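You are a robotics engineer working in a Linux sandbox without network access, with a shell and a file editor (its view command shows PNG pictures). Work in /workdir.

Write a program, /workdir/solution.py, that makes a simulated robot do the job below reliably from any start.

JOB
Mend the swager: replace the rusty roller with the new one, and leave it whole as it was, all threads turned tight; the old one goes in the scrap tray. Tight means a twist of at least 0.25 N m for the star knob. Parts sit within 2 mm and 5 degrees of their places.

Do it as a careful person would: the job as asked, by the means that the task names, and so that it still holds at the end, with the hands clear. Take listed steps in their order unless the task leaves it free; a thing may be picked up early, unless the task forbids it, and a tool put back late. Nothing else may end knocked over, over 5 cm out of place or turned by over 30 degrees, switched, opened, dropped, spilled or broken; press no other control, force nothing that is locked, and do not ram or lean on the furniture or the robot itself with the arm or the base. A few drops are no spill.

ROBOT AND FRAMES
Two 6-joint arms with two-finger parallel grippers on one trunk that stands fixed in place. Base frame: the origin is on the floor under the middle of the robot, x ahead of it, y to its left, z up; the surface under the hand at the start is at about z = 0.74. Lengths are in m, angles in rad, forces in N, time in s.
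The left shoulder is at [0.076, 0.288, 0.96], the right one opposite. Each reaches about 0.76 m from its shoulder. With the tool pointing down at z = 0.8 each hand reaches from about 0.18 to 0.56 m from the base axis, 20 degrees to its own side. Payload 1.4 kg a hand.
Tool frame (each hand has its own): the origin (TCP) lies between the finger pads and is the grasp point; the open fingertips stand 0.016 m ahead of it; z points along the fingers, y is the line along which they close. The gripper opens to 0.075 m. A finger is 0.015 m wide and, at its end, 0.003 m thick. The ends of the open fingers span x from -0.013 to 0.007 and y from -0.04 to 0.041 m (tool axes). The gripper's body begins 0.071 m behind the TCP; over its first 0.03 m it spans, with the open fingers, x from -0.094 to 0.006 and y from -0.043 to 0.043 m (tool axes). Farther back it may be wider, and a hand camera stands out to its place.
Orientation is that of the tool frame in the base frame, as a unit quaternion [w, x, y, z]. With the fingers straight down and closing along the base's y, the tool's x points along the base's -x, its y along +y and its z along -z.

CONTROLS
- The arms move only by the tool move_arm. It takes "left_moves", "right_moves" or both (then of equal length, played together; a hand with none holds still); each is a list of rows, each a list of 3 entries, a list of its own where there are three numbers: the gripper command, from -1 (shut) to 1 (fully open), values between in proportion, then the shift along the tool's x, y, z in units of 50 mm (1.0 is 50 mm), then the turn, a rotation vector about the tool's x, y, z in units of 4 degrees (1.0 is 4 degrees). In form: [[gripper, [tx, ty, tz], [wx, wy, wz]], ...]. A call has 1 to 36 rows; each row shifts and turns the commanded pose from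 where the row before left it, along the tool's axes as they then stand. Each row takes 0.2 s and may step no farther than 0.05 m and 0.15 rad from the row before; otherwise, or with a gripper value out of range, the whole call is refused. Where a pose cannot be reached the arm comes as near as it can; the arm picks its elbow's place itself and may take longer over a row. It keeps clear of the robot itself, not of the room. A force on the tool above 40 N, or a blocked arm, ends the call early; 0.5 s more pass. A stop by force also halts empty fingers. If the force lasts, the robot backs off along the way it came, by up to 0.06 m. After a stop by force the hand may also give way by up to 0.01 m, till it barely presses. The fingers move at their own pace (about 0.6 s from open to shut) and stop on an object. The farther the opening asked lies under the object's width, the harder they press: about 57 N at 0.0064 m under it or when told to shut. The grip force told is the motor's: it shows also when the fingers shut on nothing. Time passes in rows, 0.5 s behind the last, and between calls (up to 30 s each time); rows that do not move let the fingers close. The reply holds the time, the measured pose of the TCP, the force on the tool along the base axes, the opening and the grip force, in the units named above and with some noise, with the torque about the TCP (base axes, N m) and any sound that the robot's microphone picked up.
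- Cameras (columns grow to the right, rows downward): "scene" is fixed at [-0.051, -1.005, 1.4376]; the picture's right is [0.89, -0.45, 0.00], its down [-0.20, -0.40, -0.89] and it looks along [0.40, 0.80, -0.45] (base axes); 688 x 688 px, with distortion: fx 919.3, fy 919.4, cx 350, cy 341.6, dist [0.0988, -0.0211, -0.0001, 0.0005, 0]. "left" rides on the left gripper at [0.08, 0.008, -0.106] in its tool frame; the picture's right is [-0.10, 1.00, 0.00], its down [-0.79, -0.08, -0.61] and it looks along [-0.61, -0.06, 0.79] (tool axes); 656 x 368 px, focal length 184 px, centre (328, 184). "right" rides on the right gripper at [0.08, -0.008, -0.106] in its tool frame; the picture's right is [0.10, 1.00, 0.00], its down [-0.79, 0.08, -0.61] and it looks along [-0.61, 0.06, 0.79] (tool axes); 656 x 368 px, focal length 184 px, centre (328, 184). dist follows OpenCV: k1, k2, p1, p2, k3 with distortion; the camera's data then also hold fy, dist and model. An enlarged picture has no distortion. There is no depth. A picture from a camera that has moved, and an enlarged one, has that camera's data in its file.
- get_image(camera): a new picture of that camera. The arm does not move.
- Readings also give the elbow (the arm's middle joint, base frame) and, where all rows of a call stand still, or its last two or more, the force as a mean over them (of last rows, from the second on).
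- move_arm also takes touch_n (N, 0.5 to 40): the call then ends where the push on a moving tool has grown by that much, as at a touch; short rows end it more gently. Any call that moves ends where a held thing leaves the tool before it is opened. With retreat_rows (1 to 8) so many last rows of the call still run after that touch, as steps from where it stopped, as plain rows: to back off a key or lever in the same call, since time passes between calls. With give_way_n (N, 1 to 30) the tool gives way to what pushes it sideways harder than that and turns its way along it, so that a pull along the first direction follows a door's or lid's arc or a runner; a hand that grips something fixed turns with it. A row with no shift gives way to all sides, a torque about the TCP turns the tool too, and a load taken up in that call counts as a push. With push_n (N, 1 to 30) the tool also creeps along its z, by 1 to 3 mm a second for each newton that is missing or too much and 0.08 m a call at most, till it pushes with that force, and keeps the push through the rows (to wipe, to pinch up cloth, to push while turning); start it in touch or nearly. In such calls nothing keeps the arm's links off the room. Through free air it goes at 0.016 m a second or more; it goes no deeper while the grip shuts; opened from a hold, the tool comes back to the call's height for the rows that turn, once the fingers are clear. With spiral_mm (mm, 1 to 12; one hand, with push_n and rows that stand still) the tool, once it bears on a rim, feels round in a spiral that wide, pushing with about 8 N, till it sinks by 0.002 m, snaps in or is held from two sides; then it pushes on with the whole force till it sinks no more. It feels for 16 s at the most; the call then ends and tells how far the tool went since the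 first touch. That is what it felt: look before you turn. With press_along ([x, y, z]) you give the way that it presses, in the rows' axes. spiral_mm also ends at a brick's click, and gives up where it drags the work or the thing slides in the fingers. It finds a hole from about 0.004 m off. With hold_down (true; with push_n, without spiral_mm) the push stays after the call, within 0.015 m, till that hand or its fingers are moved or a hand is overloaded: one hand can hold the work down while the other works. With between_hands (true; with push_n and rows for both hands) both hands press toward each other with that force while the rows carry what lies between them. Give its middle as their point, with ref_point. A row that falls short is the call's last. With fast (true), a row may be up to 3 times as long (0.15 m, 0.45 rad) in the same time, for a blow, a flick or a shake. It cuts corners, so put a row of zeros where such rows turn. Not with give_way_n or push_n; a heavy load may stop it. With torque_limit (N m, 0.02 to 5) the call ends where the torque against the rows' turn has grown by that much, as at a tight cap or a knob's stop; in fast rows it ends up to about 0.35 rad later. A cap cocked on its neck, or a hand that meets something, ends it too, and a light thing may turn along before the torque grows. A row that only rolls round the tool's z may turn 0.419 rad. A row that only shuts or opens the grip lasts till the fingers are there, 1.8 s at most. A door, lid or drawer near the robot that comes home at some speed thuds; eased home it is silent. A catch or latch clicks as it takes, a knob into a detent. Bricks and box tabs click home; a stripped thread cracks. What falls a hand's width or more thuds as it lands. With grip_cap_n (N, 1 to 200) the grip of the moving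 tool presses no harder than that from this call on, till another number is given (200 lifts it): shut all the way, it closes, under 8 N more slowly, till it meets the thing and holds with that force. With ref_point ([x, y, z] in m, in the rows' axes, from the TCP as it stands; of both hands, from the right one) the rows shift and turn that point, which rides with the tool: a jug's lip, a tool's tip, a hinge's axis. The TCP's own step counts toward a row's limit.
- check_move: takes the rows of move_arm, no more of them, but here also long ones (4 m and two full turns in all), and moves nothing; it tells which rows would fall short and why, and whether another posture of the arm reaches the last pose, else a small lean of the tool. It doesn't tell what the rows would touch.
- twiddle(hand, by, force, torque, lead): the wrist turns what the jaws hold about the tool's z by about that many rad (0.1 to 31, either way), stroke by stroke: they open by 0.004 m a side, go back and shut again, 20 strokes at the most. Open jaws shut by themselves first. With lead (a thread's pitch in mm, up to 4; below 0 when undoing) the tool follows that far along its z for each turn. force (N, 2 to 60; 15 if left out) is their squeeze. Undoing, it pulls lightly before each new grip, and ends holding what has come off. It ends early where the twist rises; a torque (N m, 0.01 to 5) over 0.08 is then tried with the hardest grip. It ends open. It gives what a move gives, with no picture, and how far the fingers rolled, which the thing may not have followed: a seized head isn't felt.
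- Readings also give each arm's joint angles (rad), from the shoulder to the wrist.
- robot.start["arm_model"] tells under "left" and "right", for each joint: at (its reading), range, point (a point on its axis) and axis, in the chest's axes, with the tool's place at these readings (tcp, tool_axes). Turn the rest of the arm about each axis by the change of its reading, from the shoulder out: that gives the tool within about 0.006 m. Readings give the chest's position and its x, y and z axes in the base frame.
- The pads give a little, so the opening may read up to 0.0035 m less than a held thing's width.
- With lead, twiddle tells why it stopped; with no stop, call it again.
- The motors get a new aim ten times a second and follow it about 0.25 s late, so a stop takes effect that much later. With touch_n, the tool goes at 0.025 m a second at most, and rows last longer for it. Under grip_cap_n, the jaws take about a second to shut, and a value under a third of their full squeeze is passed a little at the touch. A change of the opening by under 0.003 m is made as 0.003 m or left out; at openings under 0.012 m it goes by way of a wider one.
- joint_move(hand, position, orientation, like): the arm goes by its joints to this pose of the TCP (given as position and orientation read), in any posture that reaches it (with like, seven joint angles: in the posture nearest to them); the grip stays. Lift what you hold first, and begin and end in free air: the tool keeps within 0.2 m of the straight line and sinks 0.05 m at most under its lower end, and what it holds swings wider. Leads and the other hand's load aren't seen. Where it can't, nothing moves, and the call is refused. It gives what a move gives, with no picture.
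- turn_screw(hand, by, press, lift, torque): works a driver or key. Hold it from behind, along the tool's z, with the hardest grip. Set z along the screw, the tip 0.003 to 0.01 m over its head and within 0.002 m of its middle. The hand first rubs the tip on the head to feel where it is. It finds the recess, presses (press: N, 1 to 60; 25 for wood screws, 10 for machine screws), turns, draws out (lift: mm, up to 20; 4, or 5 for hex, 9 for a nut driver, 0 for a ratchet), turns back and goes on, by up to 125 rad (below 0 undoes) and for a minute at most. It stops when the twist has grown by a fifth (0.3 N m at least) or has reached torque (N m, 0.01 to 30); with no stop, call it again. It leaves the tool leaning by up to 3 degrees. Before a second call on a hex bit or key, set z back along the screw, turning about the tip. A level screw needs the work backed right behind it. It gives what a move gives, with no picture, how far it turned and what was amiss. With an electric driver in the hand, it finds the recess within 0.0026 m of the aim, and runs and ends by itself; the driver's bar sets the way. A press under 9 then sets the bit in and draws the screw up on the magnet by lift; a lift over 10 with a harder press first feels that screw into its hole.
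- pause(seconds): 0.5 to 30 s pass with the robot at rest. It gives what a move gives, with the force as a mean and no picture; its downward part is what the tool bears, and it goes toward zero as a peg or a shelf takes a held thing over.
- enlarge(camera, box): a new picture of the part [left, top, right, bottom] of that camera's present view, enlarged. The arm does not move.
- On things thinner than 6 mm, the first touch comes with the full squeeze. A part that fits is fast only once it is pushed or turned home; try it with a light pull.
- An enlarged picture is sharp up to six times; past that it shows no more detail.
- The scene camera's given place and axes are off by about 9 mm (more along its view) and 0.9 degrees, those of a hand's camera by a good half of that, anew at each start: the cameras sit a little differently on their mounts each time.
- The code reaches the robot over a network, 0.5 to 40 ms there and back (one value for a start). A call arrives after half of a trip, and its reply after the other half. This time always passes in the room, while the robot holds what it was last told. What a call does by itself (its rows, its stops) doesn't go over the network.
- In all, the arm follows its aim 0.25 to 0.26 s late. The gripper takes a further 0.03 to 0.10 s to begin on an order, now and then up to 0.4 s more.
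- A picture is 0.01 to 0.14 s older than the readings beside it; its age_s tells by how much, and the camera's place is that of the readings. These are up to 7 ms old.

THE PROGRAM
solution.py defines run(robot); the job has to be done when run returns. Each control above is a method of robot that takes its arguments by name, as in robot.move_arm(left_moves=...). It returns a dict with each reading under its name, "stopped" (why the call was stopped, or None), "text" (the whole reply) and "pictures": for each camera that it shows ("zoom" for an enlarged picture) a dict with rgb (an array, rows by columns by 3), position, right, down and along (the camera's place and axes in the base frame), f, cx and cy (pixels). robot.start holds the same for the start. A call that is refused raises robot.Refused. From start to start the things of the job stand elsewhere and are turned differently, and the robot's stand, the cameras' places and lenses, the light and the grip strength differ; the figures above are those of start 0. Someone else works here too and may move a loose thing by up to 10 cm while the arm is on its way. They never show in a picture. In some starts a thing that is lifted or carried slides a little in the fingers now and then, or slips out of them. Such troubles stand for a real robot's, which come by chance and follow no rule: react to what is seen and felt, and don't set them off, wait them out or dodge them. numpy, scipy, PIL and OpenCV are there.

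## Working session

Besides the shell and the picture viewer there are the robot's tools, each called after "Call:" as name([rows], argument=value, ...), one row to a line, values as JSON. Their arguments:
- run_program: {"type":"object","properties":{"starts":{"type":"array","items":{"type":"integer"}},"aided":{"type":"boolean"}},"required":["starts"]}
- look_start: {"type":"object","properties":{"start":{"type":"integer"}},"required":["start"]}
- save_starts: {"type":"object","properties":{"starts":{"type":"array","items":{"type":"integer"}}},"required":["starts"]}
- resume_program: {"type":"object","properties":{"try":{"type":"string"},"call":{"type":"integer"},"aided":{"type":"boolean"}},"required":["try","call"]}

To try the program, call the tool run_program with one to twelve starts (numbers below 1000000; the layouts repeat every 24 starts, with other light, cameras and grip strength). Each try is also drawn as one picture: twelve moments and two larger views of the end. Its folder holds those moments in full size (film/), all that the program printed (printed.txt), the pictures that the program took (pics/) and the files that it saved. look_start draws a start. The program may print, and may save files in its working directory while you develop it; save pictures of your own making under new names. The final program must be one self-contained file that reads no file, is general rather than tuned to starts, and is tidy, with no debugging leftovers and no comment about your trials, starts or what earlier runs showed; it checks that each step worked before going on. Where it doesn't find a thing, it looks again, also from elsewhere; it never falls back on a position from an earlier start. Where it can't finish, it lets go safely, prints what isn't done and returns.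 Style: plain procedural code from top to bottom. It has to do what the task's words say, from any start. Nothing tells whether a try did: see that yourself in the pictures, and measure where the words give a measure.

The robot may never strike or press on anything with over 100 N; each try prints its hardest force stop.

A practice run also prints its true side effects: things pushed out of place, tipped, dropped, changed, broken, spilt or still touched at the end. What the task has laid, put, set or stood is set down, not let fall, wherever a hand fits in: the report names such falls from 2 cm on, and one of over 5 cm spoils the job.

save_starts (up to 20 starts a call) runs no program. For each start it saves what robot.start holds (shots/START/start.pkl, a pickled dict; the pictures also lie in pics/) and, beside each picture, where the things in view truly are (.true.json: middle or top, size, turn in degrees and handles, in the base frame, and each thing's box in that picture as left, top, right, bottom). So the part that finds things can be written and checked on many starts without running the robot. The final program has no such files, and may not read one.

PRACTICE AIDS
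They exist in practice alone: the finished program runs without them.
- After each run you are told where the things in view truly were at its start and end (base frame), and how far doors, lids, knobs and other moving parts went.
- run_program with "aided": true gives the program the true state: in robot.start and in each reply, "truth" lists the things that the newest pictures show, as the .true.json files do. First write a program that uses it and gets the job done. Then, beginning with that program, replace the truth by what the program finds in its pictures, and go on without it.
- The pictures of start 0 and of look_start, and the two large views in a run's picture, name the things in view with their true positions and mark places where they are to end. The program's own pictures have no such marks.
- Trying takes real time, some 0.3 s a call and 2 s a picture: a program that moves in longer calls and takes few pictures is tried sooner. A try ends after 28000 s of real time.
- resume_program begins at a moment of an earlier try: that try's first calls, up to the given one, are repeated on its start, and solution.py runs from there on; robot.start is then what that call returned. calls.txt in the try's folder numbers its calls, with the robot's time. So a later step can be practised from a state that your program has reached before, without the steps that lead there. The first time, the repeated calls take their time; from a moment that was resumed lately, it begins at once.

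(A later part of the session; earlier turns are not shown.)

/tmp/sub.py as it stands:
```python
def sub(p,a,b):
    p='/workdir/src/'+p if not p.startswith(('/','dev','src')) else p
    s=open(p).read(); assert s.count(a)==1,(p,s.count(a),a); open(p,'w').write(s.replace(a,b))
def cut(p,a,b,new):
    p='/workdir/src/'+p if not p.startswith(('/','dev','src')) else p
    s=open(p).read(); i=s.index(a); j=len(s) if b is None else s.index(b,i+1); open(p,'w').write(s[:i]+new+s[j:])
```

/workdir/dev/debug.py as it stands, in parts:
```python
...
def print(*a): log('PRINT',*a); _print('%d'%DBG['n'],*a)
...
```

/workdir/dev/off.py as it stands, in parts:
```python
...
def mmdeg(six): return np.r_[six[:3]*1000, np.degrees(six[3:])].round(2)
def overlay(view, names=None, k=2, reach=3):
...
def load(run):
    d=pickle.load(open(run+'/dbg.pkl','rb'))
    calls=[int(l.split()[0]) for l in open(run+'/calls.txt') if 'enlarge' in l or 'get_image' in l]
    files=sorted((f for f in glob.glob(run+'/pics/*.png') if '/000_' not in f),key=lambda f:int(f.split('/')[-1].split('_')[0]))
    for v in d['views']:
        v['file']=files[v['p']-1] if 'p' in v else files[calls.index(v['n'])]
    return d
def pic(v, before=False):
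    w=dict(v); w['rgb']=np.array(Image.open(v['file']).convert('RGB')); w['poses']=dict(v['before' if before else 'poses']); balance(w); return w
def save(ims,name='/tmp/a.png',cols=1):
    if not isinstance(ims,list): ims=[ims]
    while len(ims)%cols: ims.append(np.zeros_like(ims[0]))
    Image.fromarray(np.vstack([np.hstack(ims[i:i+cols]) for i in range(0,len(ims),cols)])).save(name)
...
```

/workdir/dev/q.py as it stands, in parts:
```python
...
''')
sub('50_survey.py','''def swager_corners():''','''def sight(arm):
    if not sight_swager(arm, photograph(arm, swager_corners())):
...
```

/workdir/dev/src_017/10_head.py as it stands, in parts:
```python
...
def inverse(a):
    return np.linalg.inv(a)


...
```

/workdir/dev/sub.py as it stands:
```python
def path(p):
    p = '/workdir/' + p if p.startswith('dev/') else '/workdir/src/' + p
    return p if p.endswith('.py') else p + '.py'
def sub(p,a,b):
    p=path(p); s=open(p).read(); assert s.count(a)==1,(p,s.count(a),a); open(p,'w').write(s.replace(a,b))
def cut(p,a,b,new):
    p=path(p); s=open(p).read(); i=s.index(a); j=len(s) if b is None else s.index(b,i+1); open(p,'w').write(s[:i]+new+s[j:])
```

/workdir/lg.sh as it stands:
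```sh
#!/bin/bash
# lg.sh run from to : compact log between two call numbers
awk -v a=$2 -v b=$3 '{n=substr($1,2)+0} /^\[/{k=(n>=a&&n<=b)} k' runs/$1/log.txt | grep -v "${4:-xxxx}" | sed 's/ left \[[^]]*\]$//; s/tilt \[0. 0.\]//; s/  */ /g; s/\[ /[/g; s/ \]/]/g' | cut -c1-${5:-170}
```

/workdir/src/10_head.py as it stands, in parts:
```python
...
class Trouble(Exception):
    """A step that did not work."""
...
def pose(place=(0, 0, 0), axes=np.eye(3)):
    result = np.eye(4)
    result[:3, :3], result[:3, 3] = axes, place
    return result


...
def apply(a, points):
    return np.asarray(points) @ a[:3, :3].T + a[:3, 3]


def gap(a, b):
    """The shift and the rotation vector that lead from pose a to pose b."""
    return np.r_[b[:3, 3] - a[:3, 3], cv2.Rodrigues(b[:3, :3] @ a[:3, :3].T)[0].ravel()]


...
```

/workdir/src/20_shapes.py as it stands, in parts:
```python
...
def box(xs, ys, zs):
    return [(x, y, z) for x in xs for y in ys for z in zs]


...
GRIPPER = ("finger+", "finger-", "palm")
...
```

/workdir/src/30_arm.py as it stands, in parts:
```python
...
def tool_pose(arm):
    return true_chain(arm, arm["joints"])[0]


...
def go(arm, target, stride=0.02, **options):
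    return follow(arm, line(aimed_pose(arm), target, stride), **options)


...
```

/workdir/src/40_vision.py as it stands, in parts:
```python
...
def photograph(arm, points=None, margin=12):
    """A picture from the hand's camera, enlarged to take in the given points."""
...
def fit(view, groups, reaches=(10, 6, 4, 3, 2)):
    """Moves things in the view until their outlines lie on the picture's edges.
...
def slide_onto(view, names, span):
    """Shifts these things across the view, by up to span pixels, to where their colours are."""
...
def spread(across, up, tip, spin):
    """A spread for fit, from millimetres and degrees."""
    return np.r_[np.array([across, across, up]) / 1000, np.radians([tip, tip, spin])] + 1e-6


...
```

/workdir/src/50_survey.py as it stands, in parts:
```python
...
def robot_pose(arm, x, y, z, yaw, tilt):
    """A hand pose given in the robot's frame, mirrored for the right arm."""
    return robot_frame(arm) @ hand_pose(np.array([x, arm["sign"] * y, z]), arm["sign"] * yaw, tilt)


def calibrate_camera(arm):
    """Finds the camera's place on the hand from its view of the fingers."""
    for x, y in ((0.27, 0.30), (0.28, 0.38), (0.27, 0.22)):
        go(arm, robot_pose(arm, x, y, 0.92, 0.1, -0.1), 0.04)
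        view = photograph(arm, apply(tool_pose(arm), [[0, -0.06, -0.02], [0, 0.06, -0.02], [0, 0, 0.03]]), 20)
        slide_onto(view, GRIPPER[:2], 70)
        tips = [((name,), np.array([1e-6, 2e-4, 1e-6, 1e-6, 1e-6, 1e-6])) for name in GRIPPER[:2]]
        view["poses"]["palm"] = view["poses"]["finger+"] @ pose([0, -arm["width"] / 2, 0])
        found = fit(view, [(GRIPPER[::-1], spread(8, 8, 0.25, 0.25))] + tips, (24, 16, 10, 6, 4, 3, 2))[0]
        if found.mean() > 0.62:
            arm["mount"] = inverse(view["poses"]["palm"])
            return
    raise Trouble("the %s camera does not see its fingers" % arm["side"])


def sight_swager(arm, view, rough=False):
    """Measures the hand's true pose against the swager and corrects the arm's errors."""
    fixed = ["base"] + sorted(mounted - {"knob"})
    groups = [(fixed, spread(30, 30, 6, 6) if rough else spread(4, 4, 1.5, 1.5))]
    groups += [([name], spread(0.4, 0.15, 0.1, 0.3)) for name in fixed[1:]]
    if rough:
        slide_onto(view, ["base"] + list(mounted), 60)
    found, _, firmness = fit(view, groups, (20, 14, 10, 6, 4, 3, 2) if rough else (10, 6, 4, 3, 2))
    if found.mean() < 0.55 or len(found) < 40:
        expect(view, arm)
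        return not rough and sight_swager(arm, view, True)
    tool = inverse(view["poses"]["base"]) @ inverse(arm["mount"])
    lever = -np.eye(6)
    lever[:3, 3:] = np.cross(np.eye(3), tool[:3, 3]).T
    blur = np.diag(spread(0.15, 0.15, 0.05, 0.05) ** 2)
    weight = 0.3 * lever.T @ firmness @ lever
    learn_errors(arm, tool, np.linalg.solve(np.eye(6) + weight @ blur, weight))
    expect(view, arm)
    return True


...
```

View /workdir/runs/022_start8/film.png

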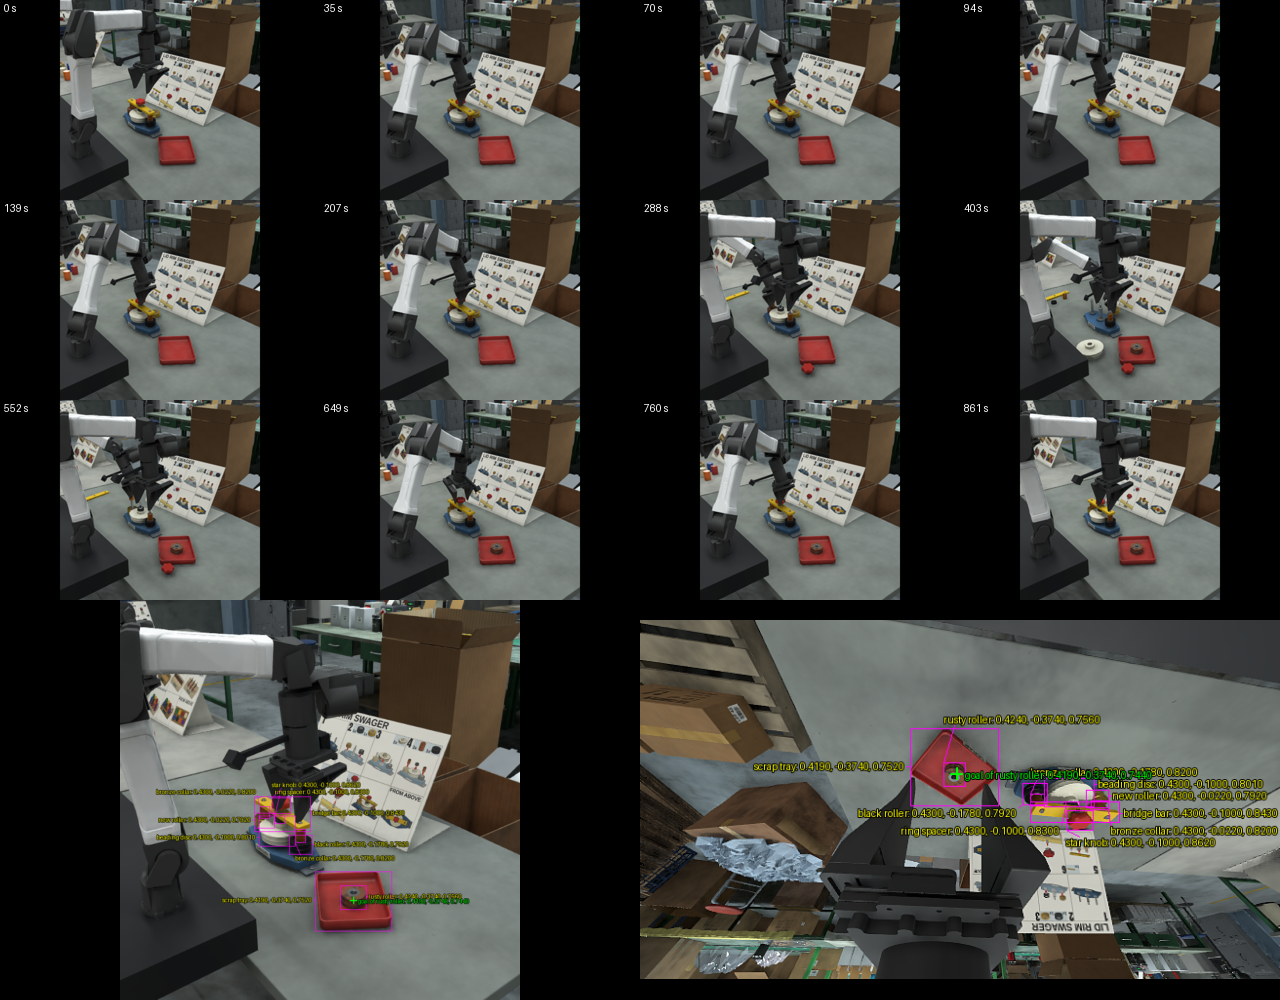

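Call:
run_program(starts=[9,10,11,12,13,14,15,16], aided=true)

```text
start 9: the program ran to its end; ended at 92 s after 122 calls; force stops 0; side effects: none; picture: runs/023_start9/film.png
truly, at the start (base frame, m): new roller middle [0.518, 0.06, 0.752], turned 59.0 degrees; black roller middle [0.43, -0.078, 0.792], turned -90.0 degrees; beading disc middle [0.43, 0.0, 0.801], turned -90.0 degrees; ring spacer middle [0.43, 0.0, 0.83], turned -90.0 degrees; bronze collar middle [0.43, 0.078, 0.82], turned -90.0 degrees; bronze collar middle [0.43, -0.078, 0.82], turned -90.0 degrees; bridge bar middle [0.43, 0.0, 0.843], turned -90.0 degrees; star knob middle [0.43, 0.0, 0.862], turned -90.0 degrees; rusty roller middle [0.43, 0.078, 0.792], turned -90.0 degrees; scrap tray top [0.459, -0.26, 0.744], turned -106.0 degrees; scrap tray middle [0.459, -0.26, 0.752], turned -106.0 degrees
truly, at the end (base frame, m): new roller middle [0.518, 0.06, 0.752], turned 59.0 degrees; black roller middle [0.43, -0.078, 0.792], turned -90.0 degrees; beading disc middle [0.43, 0.0, 0.801], turned -90.0 degrees; ring spacer middle [0.43, 0.0, 0.83], turned -90.0 degrees; bronze collar middle [0.43, 0.078, 0.82], turned -90.0 degrees; bronze collar middle [0.43, -0.078, 0.82], turned -90.0 degrees; bridge bar middle [0.43, 0.0, 0.843], turned -90.0 degrees; star knob middle [0.43, 0.0, 0.862], turned -90.0 degrees; rusty roller middle [0.43, 0.078, 0.792], turned -90.0 degrees; scrap tray top [0.459, -0.26, 0.744], turned -106.0 degrees; scrap tray middle [0.459, -0.26, 0.752], turned -106.0 degrees
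10 A step failed: the right camera does not see its fingers.
20 A step failed: the right camera does not see its fingers.
30 A step failed: the right camera does not see its fingers.
40 A step failed: the right camera does not see its fingers.
50 A step failed: the right camera does not see its fingers.
60 A step failed: the right camera does not see its fingers.
70 A step failed: the right camera does not see its fingers.
80 A step failed: the right camera does not see its fingers.
90 A step failed: the right camera does not see its fingers.
100 A step failed: the right camera does not see its fingers.
110 A step failed: the right camera does not see its fingers.
120 A step failed: the right camera does not see its fingers.
122 Not done: the new roller is not on the swager; the rusty roller is not in the tray; the knob is not tightened.

start 10: the program ran to its end; ended at 792 s after 532 calls; force stops 0; side effects: none; picture: runs/023_start10/film.png
truly, at the start (base frame, m): new roller middle [0.33, 0.251, 0.752], turned 144.0 degrees; black roller middle [0.43, -0.078, 0.792], turned -90.0 degrees; beading disc middle [0.43, 0.0, 0.801], turned -90.0 degrees; ring spacer middle [0.43, 0.0, 0.83], turned -90.0 degrees; bronze collar middle [0.43, 0.078, 0.82], turned -90.0 degrees; bronze collar middle [0.43, -0.078, 0.82], turned -90.0 degrees; bridge bar middle [0.43, 0.0, 0.843], turned -90.0 degrees; star knob middle [0.43, 0.0, 0.862], turned -90.0 degrees; rusty roller middle [0.43, 0.078, 0.792], turned -90.0 degrees; scrap tray top [0.384, -0.303, 0.744], turned -108.0 degrees; scrap tray middle [0.384, -0.303, 0.752], turned -108.0 degrees; leaflet middle [0.67, -0.006, 0.873], turned -101.0 degrees
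truly, at the end (base frame, m): new roller middle [0.43, 0.078, 0.792], turned 158.0 degrees; black roller middle [0.43, -0.078, 0.792], turned -90.0 degrees; beading disc middle [0.43, 0.0, 0.801], turned -83.0 degrees; ring spacer middle [0.43, 0.0, 0.83], turned -90.0 degrees; bronze collar middle [0.43, 0.078, 0.82], turned -92.0 degrees; bronze collar middle [0.43, -0.078, 0.82], turned -90.0 degrees; bridge bar middle [0.43, -0.001, 0.843], turned -90.0 degrees; star knob middle [0.43, 0.0, 0.862], turned -106.0 degrees; rusty roller middle [0.385, -0.307, 0.756], turned -123.0 degrees; scrap tray top [0.384, -0.303, 0.744], turned -108.0 degrees; scrap tray middle [0.384, -0.303, 0.752], turned -108.0 degrees
532 The swager is mended.

start 11: the program ran to its end; ended at 879 s after 586 calls; force stops 0; side effects: none; picture: runs/023_start11/film.png
truly, at the start (base frame, m): new roller middle [0.552, -0.046, 0.752], turned 59.0 degrees; black roller middle [0.43, -0.078, 0.792], turned -90.0 degrees; beading disc middle [0.43, 0.0, 0.801], turned -90.0 degrees; ring spacer middle [0.43, 0.0, 0.83], turned -90.0 degrees; bronze collar middle [0.43, 0.078, 0.82], turned -90.0 degrees; bronze collar middle [0.43, -0.078, 0.82], turned -90.0 degrees; bridge bar middle [0.43, 0.0, 0.843], turned -90.0 degrees; star knob middle [0.43, 0.0, 0.862], turned -90.0 degrees; rusty roller middle [0.43, 0.078, 0.792], turned -90.0 degrees; scrap tray top [0.468, -0.307, 0.744], turned -108.0 degrees; scrap tray middle [0.468, -0.307, 0.752], turned -108.0 degrees
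truly, at the end (base frame, m): new roller middle [0.43, 0.078, 0.792], turned 111.0 degrees; black roller middle [0.43, -0.078, 0.792], turned -90.0 degrees; beading disc middle [0.43, 0.0, 0.801], turned -90.0 degrees; ring spacer middle [0.43, 0.0, 0.83], turned -75.0 degrees; bronze collar middle [0.43, 0.078, 0.82], turned -91.0 degrees; bronze collar middle [0.43, -0.078, 0.82], turned -90.0 degrees; bridge bar middle [0.43, -0.001, 0.843], turned -90.0 degrees; star knob middle [0.43, 0.0, 0.862], turned -97.0 degrees; rusty roller middle [0.47, -0.307, 0.756], turned 178.0 degrees; scrap tray top [0.468, -0.307, 0.744], turned -108.0 degrees; scrap tray middle [0.468, -0.307, 0.752], turned -108.0 degrees
586 The swager is mended.

start 12: the program ran to its end; ended at 825 s after 573 calls; force stops 0; side effects: none; picture: runs/023_start12/film.png
truly, at the start (base frame, m): new roller middle [0.595, 0.082, 0.752], turned 153.0 degrees; black roller middle [0.48, 0.022, 0.792], turned -90.0 degrees; beading disc middle [0.48, 0.1, 0.801], turned -90.0 degrees; ring spacer middle [0.48, 0.1, 0.83], turned -90.0 degrees; bronze collar middle [0.48, 0.178, 0.82], turned -90.0 degrees; bronze collar middle [0.48, 0.022, 0.82], turned -90.0 degrees; bridge bar middle [0.48, 0.1, 0.843], turned -90.0 degrees; star knob middle [0.48, 0.1, 0.862], turned -90.0 degrees; rusty roller middle [0.48, 0.178, 0.792], turned -90.0 degrees; scrap tray top [0.404, -0.16, 0.744], turned -81.0 degrees; scrap tray middle [0.404, -0.16, 0.752], turned -81.0 degrees
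truly, at the end (base frame, m): new roller middle [0.48, 0.178, 0.792], turned -151.0 degrees; black roller middle [0.48, 0.022, 0.792], turned -90.0 degrees; beading disc middle [0.48, 0.1, 0.801], turned -93.0 degrees; ring spacer middle [0.48, 0.1, 0.83], turned -92.0 degrees; bronze collar middle [0.48, 0.178, 0.82], turned -90.0 degrees; bronze collar middle [0.48, 0.022, 0.82], turned -90.0 degrees; bridge bar middle [0.48, 0.1, 0.843], turned -90.0 degrees; star knob middle [0.48, 0.1, 0.862], turned -94.0 degrees; rusty roller middle [0.405, -0.162, 0.756], turned -127.0 degrees; scrap tray top [0.404, -0.16, 0.744], turned -81.0 degrees; scrap tray middle [0.404, -0.16, 0.752], turned -81.0 degrees
287 The disc slipped out of the fingers.
573 The swager is mended.

start 13: the program ran to its end; ended at 858 s after 573 calls; force stops 0; side effects: none; picture: runs/023_start13/film.png
truly, at the start (base frame, m): new roller middle [0.358, 0.288, 0.752], turned 37.0 degrees; black roller middle [0.43, -0.128, 0.792], turned -90.0 degrees; beading disc middle [0.43, -0.05, 0.801], turned -90.0 degrees; ring spacer middle [0.43, -0.05, 0.83], turned -90.0 degrees; bronze collar middle [0.43, 0.028, 0.82], turned -90.0 degrees; bronze collar middle [0.43, -0.128, 0.82], turned -90.0 degrees; bridge bar middle [0.43, -0.05, 0.843], turned -90.0 degrees; star knob middle [0.43, -0.05, 0.862], turned -90.0 degrees; rusty roller middle [0.43, 0.028, 0.792], turned -90.0 degrees; scrap tray top [0.313, -0.241, 0.744], turned -121.0 degrees; scrap tray middle [0.313, -0.241, 0.752], turned -121.0 degrees
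truly, at the end (base frame, m): new roller middle [0.43, 0.028, 0.792], turned 2.0 degrees; black roller middle [0.43, -0.128, 0.792], turned -90.0 degrees; beading disc middle [0.43, -0.05, 0.801], turned -90.0 degrees; ring spacer middle [0.43, -0.05, 0.83], turned -90.0 degrees; bronze collar middle [0.43, 0.028, 0.82], turned -90.0 degrees; bronze collar middle [0.43, -0.128, 0.82], turned -90.0 degrees; bridge bar middle [0.43, -0.05, 0.843], turned -90.0 degrees; star knob middle [0.43, -0.05, 0.862], turned 142.0 degrees; rusty roller middle [0.315, -0.245, 0.756], turned -135.0 degrees; scrap tray top [0.313, -0.241, 0.744], turned -121.0 degrees; scrap tray middle [0.313, -0.241, 0.752], turned -121.0 degrees
573 The swager is mended.

start 14: the program ran to its end; ended at 1145 s after 767 calls; force stops 0; side effects: none; picture: runs/023_start14/film.png
truly, at the start (base frame, m): new roller middle [0.327, 0.105, 0.752], turned 123.0 degrees; black roller middle [0.43, -0.178, 0.792], turned -90.0 degrees; beading disc middle [0.43, -0.1, 0.801], turned -90.0 degrees; ring spacer middle [0.43, -0.1, 0.83], turned -90.0 degrees; bronze collar middle [0.43, -0.022, 0.82], turned -90.0 degrees; bronze collar middle [0.43, -0.178, 0.82], turned -90.0 degrees; bridge bar middle [0.43, -0.1, 0.843], turned -90.0 degrees; star knob middle [0.43, -0.1, 0.862], turned -90.0 degrees; rusty roller middle [0.43, -0.022, 0.792], turned -90.0 degrees; scrap tray top [0.503, -0.379, 0.744], turned -78.0 degrees; scrap tray middle [0.503, -0.379, 0.752], turned -78.0 degrees
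truly, at the end (base frame, m): new roller middle [0.43, -0.022, 0.792], turned 129.0 degrees; black roller middle [0.43, -0.178, 0.792], turned -90.0 degrees; beading disc middle [0.43, -0.1, 0.801], turned -90.0 degrees; ring spacer middle [0.43, -0.1, 0.83], turned -90.0 degrees; bronze collar middle [0.43, -0.022, 0.82], turned -90.0 degrees; bronze collar middle [0.43, -0.178, 0.82], turned -90.0 degrees; bridge bar middle [0.43, -0.1, 0.843], turned -90.0 degrees; star knob middle [0.43, -0.1, 0.862], turned -96.0 degrees; rusty roller middle [0.505, -0.379, 0.756], turned -123.0 degrees; scrap tray top [0.503, -0.379, 0.744], turned -78.0 degrees; scrap tray middle [0.503, -0.379, 0.752], turned -78.0 degrees
617 A step failed: the knob does not go onto its post.
767 The swager is mended.

start 15: the program ran to its end; ended at 837 s after 561 calls; force stops 0; side effects: none; picture: runs/023_start15/film.png
truly, at the start (base frame, m): new roller middle [0.508, 0.257, 0.752], turned -100.0 degrees; black roller middle [0.48, -0.028, 0.792], turned -90.0 degrees; beading disc middle [0.48, 0.05, 0.801], turned -90.0 degrees; ring spacer middle [0.48, 0.05, 0.83], turned -90.0 degrees; bronze collar middle [0.48, 0.128, 0.82], turned -90.0 degrees; bronze collar middle [0.48, -0.028, 0.82], turned -90.0 degrees; bridge bar middle [0.48, 0.05, 0.843], turned -90.0 degrees; star knob middle [0.48, 0.05, 0.862], turned -90.0 degrees; rusty roller middle [0.48, 0.128, 0.792], turned -90.0 degrees; scrap tray top [0.352, -0.142, 0.744], turned -60.0 degrees; scrap tray middle [0.352, -0.142, 0.752], turned -60.0 degrees; leaflet middle [0.748, -0.077, 0.873], turned -77.0 degrees
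truly, at the end (base frame, m): new roller middle [0.48, 0.128, 0.792], turned -116.0 degrees; black roller middle [0.48, -0.028, 0.792], turned -90.0 degrees; beading disc middle [0.48, 0.05, 0.801], turned -91.0 degrees; ring spacer middle [0.48, 0.05, 0.83], turned -90.0 degrees; bronze collar middle [0.48, 0.128, 0.82], turned -90.0 degrees; bronze collar middle [0.48, -0.028, 0.82], turned -90.0 degrees; bridge bar middle [0.48, 0.049, 0.843], turned -90.0 degrees; star knob middle [0.48, 0.05, 0.862], turned -97.0 degrees; rusty roller middle [0.354, -0.145, 0.756], turned -121.0 degrees; scrap tray top [0.352, -0.142, 0.744], turned -60.0 degrees; scrap tray middle [0.352, -0.142, 0.752], turned -60.0 degrees
561 The swager is mended.

start 16: the program ran to its end; ended at 877 s after 595 calls; force stops 0; side effects: none; picture: runs/023_start16/film.png
truly, at the start (base frame, m): new roller middle [0.605, 0.223, 0.752], turned 51.0 degrees; black roller middle [0.48, 0.022, 0.792], turned -90.0 degrees; beading disc middle [0.48, 0.1, 0.801], turned -90.0 degrees; ring spacer middle [0.48, 0.1, 0.83], turned -90.0 degrees; bronze collar middle [0.48, 0.178, 0.82], turned -90.0 degrees; bronze collar middle [0.48, 0.022, 0.82], turned -90.0 degrees; bridge bar middle [0.48, 0.1, 0.843], turned -90.0 degrees; star knob middle [0.48, 0.1, 0.862], turned -90.0 degrees; rusty roller middle [0.48, 0.178, 0.792], turned -90.0 degrees; scrap tray top [0.372, -0.201, 0.744], turned -78.0 degrees; scrap tray middle [0.372, -0.201, 0.752], turned -78.0 degrees
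truly, at the end (base frame, m): new roller middle [0.48, 0.178, 0.792], turned 41.0 degrees; black roller middle [0.48, 0.022, 0.792], turned -90.0 degrees; beading disc middle [0.48, 0.1, 0.801], turned -90.0 degrees; ring spacer middle [0.48, 0.1, 0.83], turned -91.0 degrees; bronze collar middle [0.48, 0.178, 0.82], turned -90.0 degrees; bronze collar middle [0.48, 0.022, 0.82], turned -90.0 degrees; bridge bar middle [0.481, 0.1, 0.843], turned -90.0 degrees; star knob middle [0.48, 0.1, 0.862], turned 145.0 degrees; rusty roller middle [0.375, -0.205, 0.756], turned -139.0 degrees; scrap tray top [0.372, -0.201, 0.744], turned -78.0 degrees; scrap tray middle [0.372, -0.201, 0.752], turned -78.0 degrees
595 The swager is mended.
```

```bash
cd /workdir && python sm.py 023 2>&1 | cut -c1-260; ./lg.sh 023_start10 505 532 xxxx 150; cd dev; python - <<'EOF'
from off import *
d=load('../runs/023_start9')
vs=[v for v in d['views'] if v['groups'] is not None][:4]
print([(v['n'],v['share']) for v in vs])
save([overlay(pic(v),k=1) for v in vs],cols=2)
EOF
```

```text
Traceback (most recent call last):
  File "/workdir/sm.py", line 21, in <module>
    print(run[5:],len(steps),'steps',stirs,'uns',sum('UNSETTLED' in l for l in L),'rev',sum('REVIEW' in l for l in L),'min s/h/l %.2f %.2f %.2f'%(min(sights),min(helds or [1]),min(looks or [1])),'T',last if any('pull_tight' in l for l in L) else None,'Tmin',mi
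                                                                                                                                                  ~~~^^^^^^^^
ValueError: min() iterable argument is empty
[509 758s] swing z 108.3 tip [-0.6 -1.2 121.7] yaw -98.4 tilt 22.7 w 40.9 F [0. 0.3 0.5] T [0.11 0.08 0.02]
[514 771s] ! stopped in row 24 (left hand): the torque grew by the amount asked; the commanded pose is []
[514 771s] swing z 108.0 tip [0.9 -0.5 121.2] yaw -63.9 tilt 22.9 w 40.9 F [-1. 0. 0.3] T [-0.02 -0.22 0.01]
[515 773s] swing z 108.0 tip [0.8 -0.6 121.1] yaw -64.2 tilt 22.9 w 40.9 F [-1.1 -0.2 -0.2] T [0. -0.11 0.09]
[516 774s] swing z 108.0 tip [0.9 -0.5 121.] yaw -65.2 tilt 23.1 w 40.9 F [-1.1 0.4 -0.7] T [0.04 0.04 0.18]
[517 775s] swing z 108.0 tip [0.8 -0.4 121.] yaw -66.5 tilt 23.0 w 40.9 F [-1.3 0.3 -0.3] T [0.03 -0.03 0.23]
[518 776s] swing z 108.0 tip [0.8 -0.5 121.] yaw -68.2 tilt 23.0 w 40.9 F [-1.8 0.7 -0.4] T [-0.06 -0.12 0.28]
[519 778s] swing z 107.9 tip [0.8 -0.6 121.] yaw -69.8 tilt 22.9 w 40.9 F [-2.4 0.4 -0.2] T [-0.09 -0.09 0.34]
[520 779s] swing z 107.9 tip [0.9 -0.6 121.] yaw -70.9 tilt 22.9 w 40.9 F [-1.9 0. 0.3] T [0.18 -0.15 0.43]
[521 780s] swing z 107.9 tip [0.8 -0.7 121.] yaw -72.2 tilt 22.8 w 40.9 F [-2.1 -1.3 -0.3] T [0.19 -0.24 0.49]
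[522 782s] swing z 107.9 tip [0.7 -0.6 121.] yaw -73.6 tilt 22.8 w 40.9 F [-3. 0.4 -0.6] T [0.11 -0.06 0.53]
[523 783s] swing z 107.9 tip [0.6 -0.6 121.] yaw -75.3 tilt 22.8 w 40.9 F [-2.3 -0.7 -0.1] T [0.08 -0.14 0.61]
[523 783s] pull_tight True drag 0.02 T [0.08 -0.14 0.61]
[523 783s] release tip [0.6 -0.6 121.] yaw -75.3 tilt 22.8 w 40.9 F [-2.3 -0.7 -0.1] T [0.08 -0.14 0.61]
[526 786s] let go, lag [0.1 -0.1 -5.3]
[527 786s] sight left 0.90/362 innov [-0.3 -0.6 -1.1 0.1 0.1 -0.3] rest [0. -0.4 -0.2]
[528 786s] look_at True 0.72 knob [-0.4 0.9 122.6] yaw -75 true [0, 0, 122, -106, 0] err [-0.4 0.9 0.6]
[528 786s] == check_tray 
[529 791s] went left sag [-0.8 -0.6 0.7]
[531 791s] look_at True 0.77 tray [-41.2 -299.8 5.2] yaw 72 true [-46, -303, 12, -108, 0] err [4.8 3.2 -6.8]
[532 791s] look_at True 0.98 rusty roller [-43.1 -305.6 15.2] yaw -63 true [-45, -307, 16, -123, 0] err [1.9 1.4 -0.8]
[532 791s] PRINT The swager is mended.
[532 791s] real time 879 cpu 21
[(3, (np.float64(0.9385245901639344), 244)), (6, (np.float64(0.3231939163498099), 263)), (8, (np.float64(0.3939393939393939), 264)), (10, (np.float64(0.48484848484848486), 231))]
```

View /tmp/a.png

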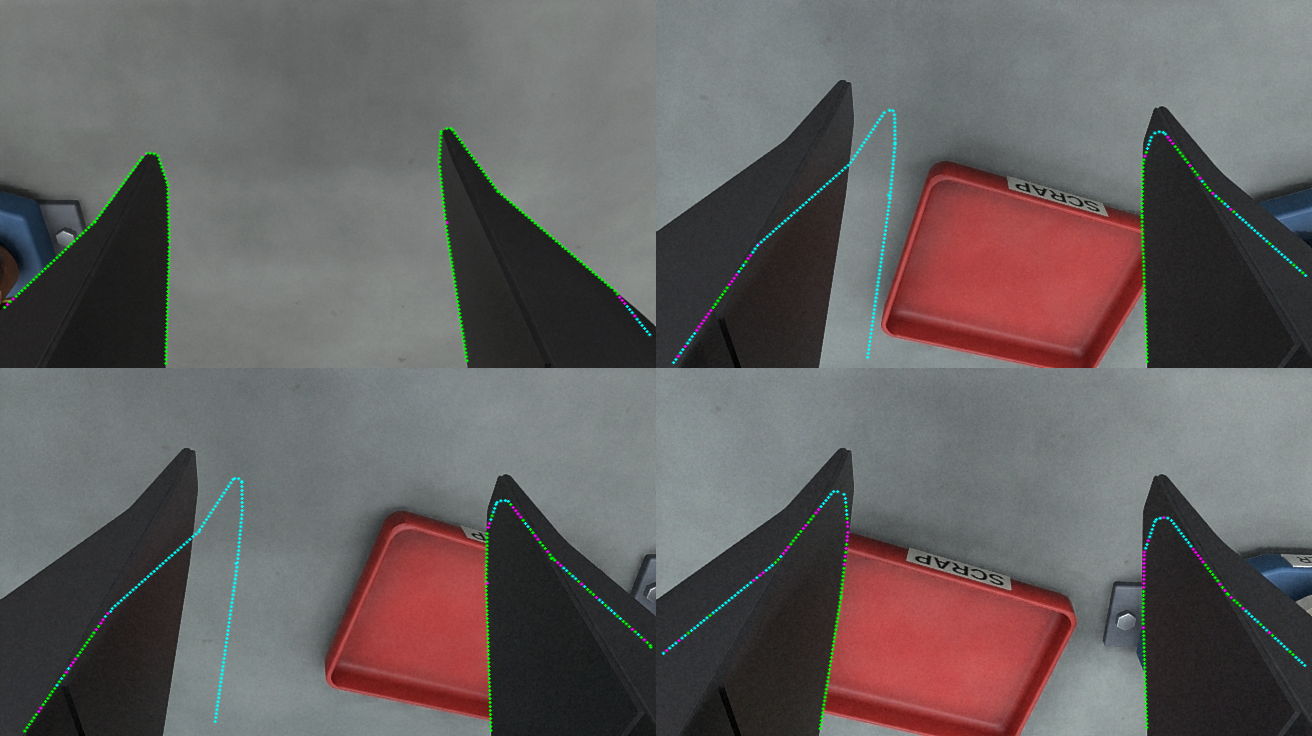

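```bash
cd /workdir && sed -i 's/min(sights),/min(sights or [0]),/' sm.py && cd dev && python - <<'EOF'
from sub import *
cut('50_survey','def calibrate_camera(arm):','def sight_swager','''def fit_fingers(view, width):
    """The tool's pose as the camera sees it, and the share of the fingers' outline that agrees."""
    tips = [((name,), np.array([1e-6, 2e-4, 1e-6, 1e-6, 1e-6, 1e-6])) for name in GRIPPER[:2]]
    expected, best = dict(view["poses"]), (0.0, None)
    for shift in box((0, -0.008, 0.008), (0, -0.008, 0.008), (0, -0.008, 0.008)):
        view["poses"].update({name: pose(shift) @ expected[name] for name in GRIPPER})
        slide_onto(view, GRIPPER[:2], 30)
        view["poses"]["palm"] = view["poses"]["finger+"] @ pose([0, -width / 2, 0])
        found = fit(view, [(GRIPPER[::-1], spread(8, 8, 0.25, 0.25))] + tips, (28, 24, 16, 10, 6, 4, 3, 2))[0]
        if found.mean() > best[0]:
            best = found.mean(), view["poses"]["palm"]
        if best[0] > 0.85:
            break
    return best


def calibrate_camera(arm):
    """Finds the camera's place on the hand from its view of the fingers."""
    for x, y in ((0.27, 0.30), (0.28, 0.38), (0.27, 0.22)):
        go(arm, robot_pose(arm, x, y, 0.92, 0.1, -0.1), 0.04)
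        view = photograph(arm, apply(tool_pose(arm), [[0, -0.06, -0.02], [0, 0.06, -0.02], [0, 0, 0.03]]), 20)
        share, tool = fit_fingers(view, arm["width"])
        if share > 0.68:
            arm["mount"] = inverse(tool)
            return
    raise Trouble("the %s camera does not see its fingers" % arm["side"])


''')
EOF
cat > t_cal.py <<'EOF'
from off import *
import time
rng=np.random.default_rng(0)
for run in sorted(glob.glob('../runs/02[1-9]_*')):
    d=load(run); out=[]
    ph=[v for v in d['views'] if v['groups'] is None][:2]
    for v in ph:
        w=pic(v,True); p0=dict(w['poses']); width=norm(p0['finger+'][:3,3]-p0['finger-'][:3,3])
        t=time.time(); s,tool=fit_fingers(w,width); t=time.time()-t
        res=[]
        for k in range(3):
            ch=pose(rng.normal(0,0.006,3))@tool@inverse(p0['palm']); ch[:3,:3]=np.eye(3); ch[:3,3]=tool[:3,3]-p0['palm'][:3,3]+rng.normal(0,0.006,3)
            w['poses']={n:(ch@p0[n] if n in GRIPPER else p0[n]) for n in p0}
            s2,t2=fit_fingers(w,width); res.append(round(norm(t2[:3,3]-tool[:3,3])*1000,1))
        out.append('%.2f %s %.1fs %s'%(s,mmdeg(gap(p0['palm'],tool))[:3].round(0),t,[float(r) for r in res]))
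    print(run[8:],' | '.join(out))
EOF
python t_cal.py; cd ..; python sm.py 023 | cut -c1-230
```

```text
021_start1 0.89 [ 2. -1.  6.] 0.1s [0.1, 0.0, 0.0] | 0.91 [ 2. -1.  2.] 0.0s [0.0, 0.0, 0.0]
021_start2 0.94 [-1. -1.  0.] 0.0s [0.1, 0.1, 0.0] | 0.96 [-3.  6.  3.] 0.0s [0.0, 0.0, 0.1]
021_start5 0.88 [-1. -1.  5.] 0.0s [0.1, 0.0, 0.1] | 0.87 [ 5.  1. -0.] 0.1s [0.0, 0.0, 0.0]
022_start0 0.90 [ 1. -1.  4.] 0.0s [0.0, 0.0, 0.0] | 0.90 [-3. -0.  1.] 0.0s [0.0, 0.0, 0.0]
022_start3 0.98 [ 2.  6. -2.] 0.0s [0.0, 0.0, 0.0] | 0.89 [-2.  1.  6.] 0.0s [0.0, 0.0, 0.0]
022_start4 0.90 [ 2. -1.  6.] 0.0s [0.1, 0.0, 0.0] | 0.91 [-2. -0.  0.] 0.1s [0.0, 0.0, 0.0]
022_start6 0.89 [-8. -4. -1.] 0.0s [0.1, 0.0, 0.1] | 0.84 [2. 3. 5.] 1.3s [0.0, 0.0, 0.0]
022_start7 0.96 [-3.  2. -3.] 0.1s [0.0, 0.0, 0.0] | 0.98 [ 0.  1. -9.] 0.1s [0.1, 0.1, 0.1]
022_start8 0.98 [ 0. -2. -2.] 0.1s [0.0, 0.0, 0.0] | 0.90 [-9. -0.  5.] 0.1s [0.0, 0.0, 0.0]
023_start10 0.99 [-1. -8. -9.] 0.1s [0.0, 0.0, 0.0] | 0.80 [-1. -4. 13.] 1.4s [0.1, 0.1, 0.2]
023_start11 0.91 [-2. -1.  6.] 0.0s [0.0, 0.0, 0.1] | 0.88 [ 2. -4.  8.] 0.1s [0.1, 0.1, 0.1]
023_start12 0.94 [1. 1. 2.] 0.0s [0.1, 0.1, 0.1] | 0.93 [ 5. -3.  1.] 0.1s [0.0, 0.0, 0.0]
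023_start13 1.00 [ 1.  3. -6.] 0.1s [0.0, 0.0, 0.1] | 0.83 [0. 0. 3.] 1.3s [0.0, 0.0, 0.0]
023_start14 0.99 [ 0.  1. -5.] 0.1s [0.0, 0.0, 0.1] | 0.81 [2. 2. 6.] 1.5s [0.2, 0.2, 0.1]
023_start15 0.98 [ 1. -3. -3.] 0.1s [0.0, 0.0, 0.0] | 0.92 [-4. -2.  4.] 0.1s [0.0, 0.1, 0.0]
023_start16 0.98 [-1.  2. -3.] 0.1s [0.1, 0.1, 0.1] | 0.91 [2. 6. 3.] 0.0s [0.1, 0.0, 0.1]
023_start9 0.94 [-6.  3. -5.] 0.0s [0.1, 0.0, 0.1] | 0.96 [  2.  -8. -13.] 0.1s [0.0, 0.0, 0.0]
023_start9 12 steps [] uns 0 rev 0 min s/h/l 0.00 1.00 1.00 T None Tmin 0 ['A step failed: the right camera does not see its f', 'A step failed: the right camera does not see its f', 'A step failed: the right camera does not see i
023_start10 16 steps [] uns 0 rev 1 min s/h/l 0.74 0.30 0.63 T [0.34, 0.43, 0.49, 0.53, 0.61] Tmin -0.12 [] []
023_start11 16 steps ['new:1', 'disc:1', 'bar:1', 'knob:1'] uns 0 rev 0 min s/h/l 0.72 0.44 0.75 T [0.41, 0.41, 0.47, 0.51, 0.58] Tmin -0.11 [] []
023_start12 18 steps ['bar:1'] uns 0 rev 0 min s/h/l 0.81 0.41 0.71 T [0.24, 0.26, 0.4, 0.5, 0.58] Tmin -0.11 ['The disc slipped out of the fingers.'] []
023_start13 16 steps ['spacer:1', 'knob:1'] uns 0 rev 0 min s/h/l 0.79 0.51 0.73 T [0.33, 0.39, 0.44, 0.52, 0.55] Tmin -0.07 [] []
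023_start14 18 steps ['disc:1', 'spacer:1F', 'spacer:1F', 'spacer:4F', 'spacer:1', 'bar:2', 'knob:4F', 'knob:4F', 'knob:4F', 'knob:4F', 'knob:1'] uns 0 rev 0 min s/h/l 0.83 0.38 0.79 T [0.34, 0.42, 0.43, 0.52, 0.61] Tmin -0.08 ['A
023_start15 16 steps ['bar:1', 'knob:1'] uns 0 rev 0 min s/h/l 0.84 0.58 0.57 T [0.27, 0.36, 0.39, 0.51, 0.59] Tmin -0.1 [] []
023_start16 16 steps ['spacer:1', 'knob:4F'] uns 0 rev 0 min s/h/l 0.76 0.56 0.76 T [0.28, 0.38, 0.46, 0.49, 0.61] Tmin -0.09 [] []
```

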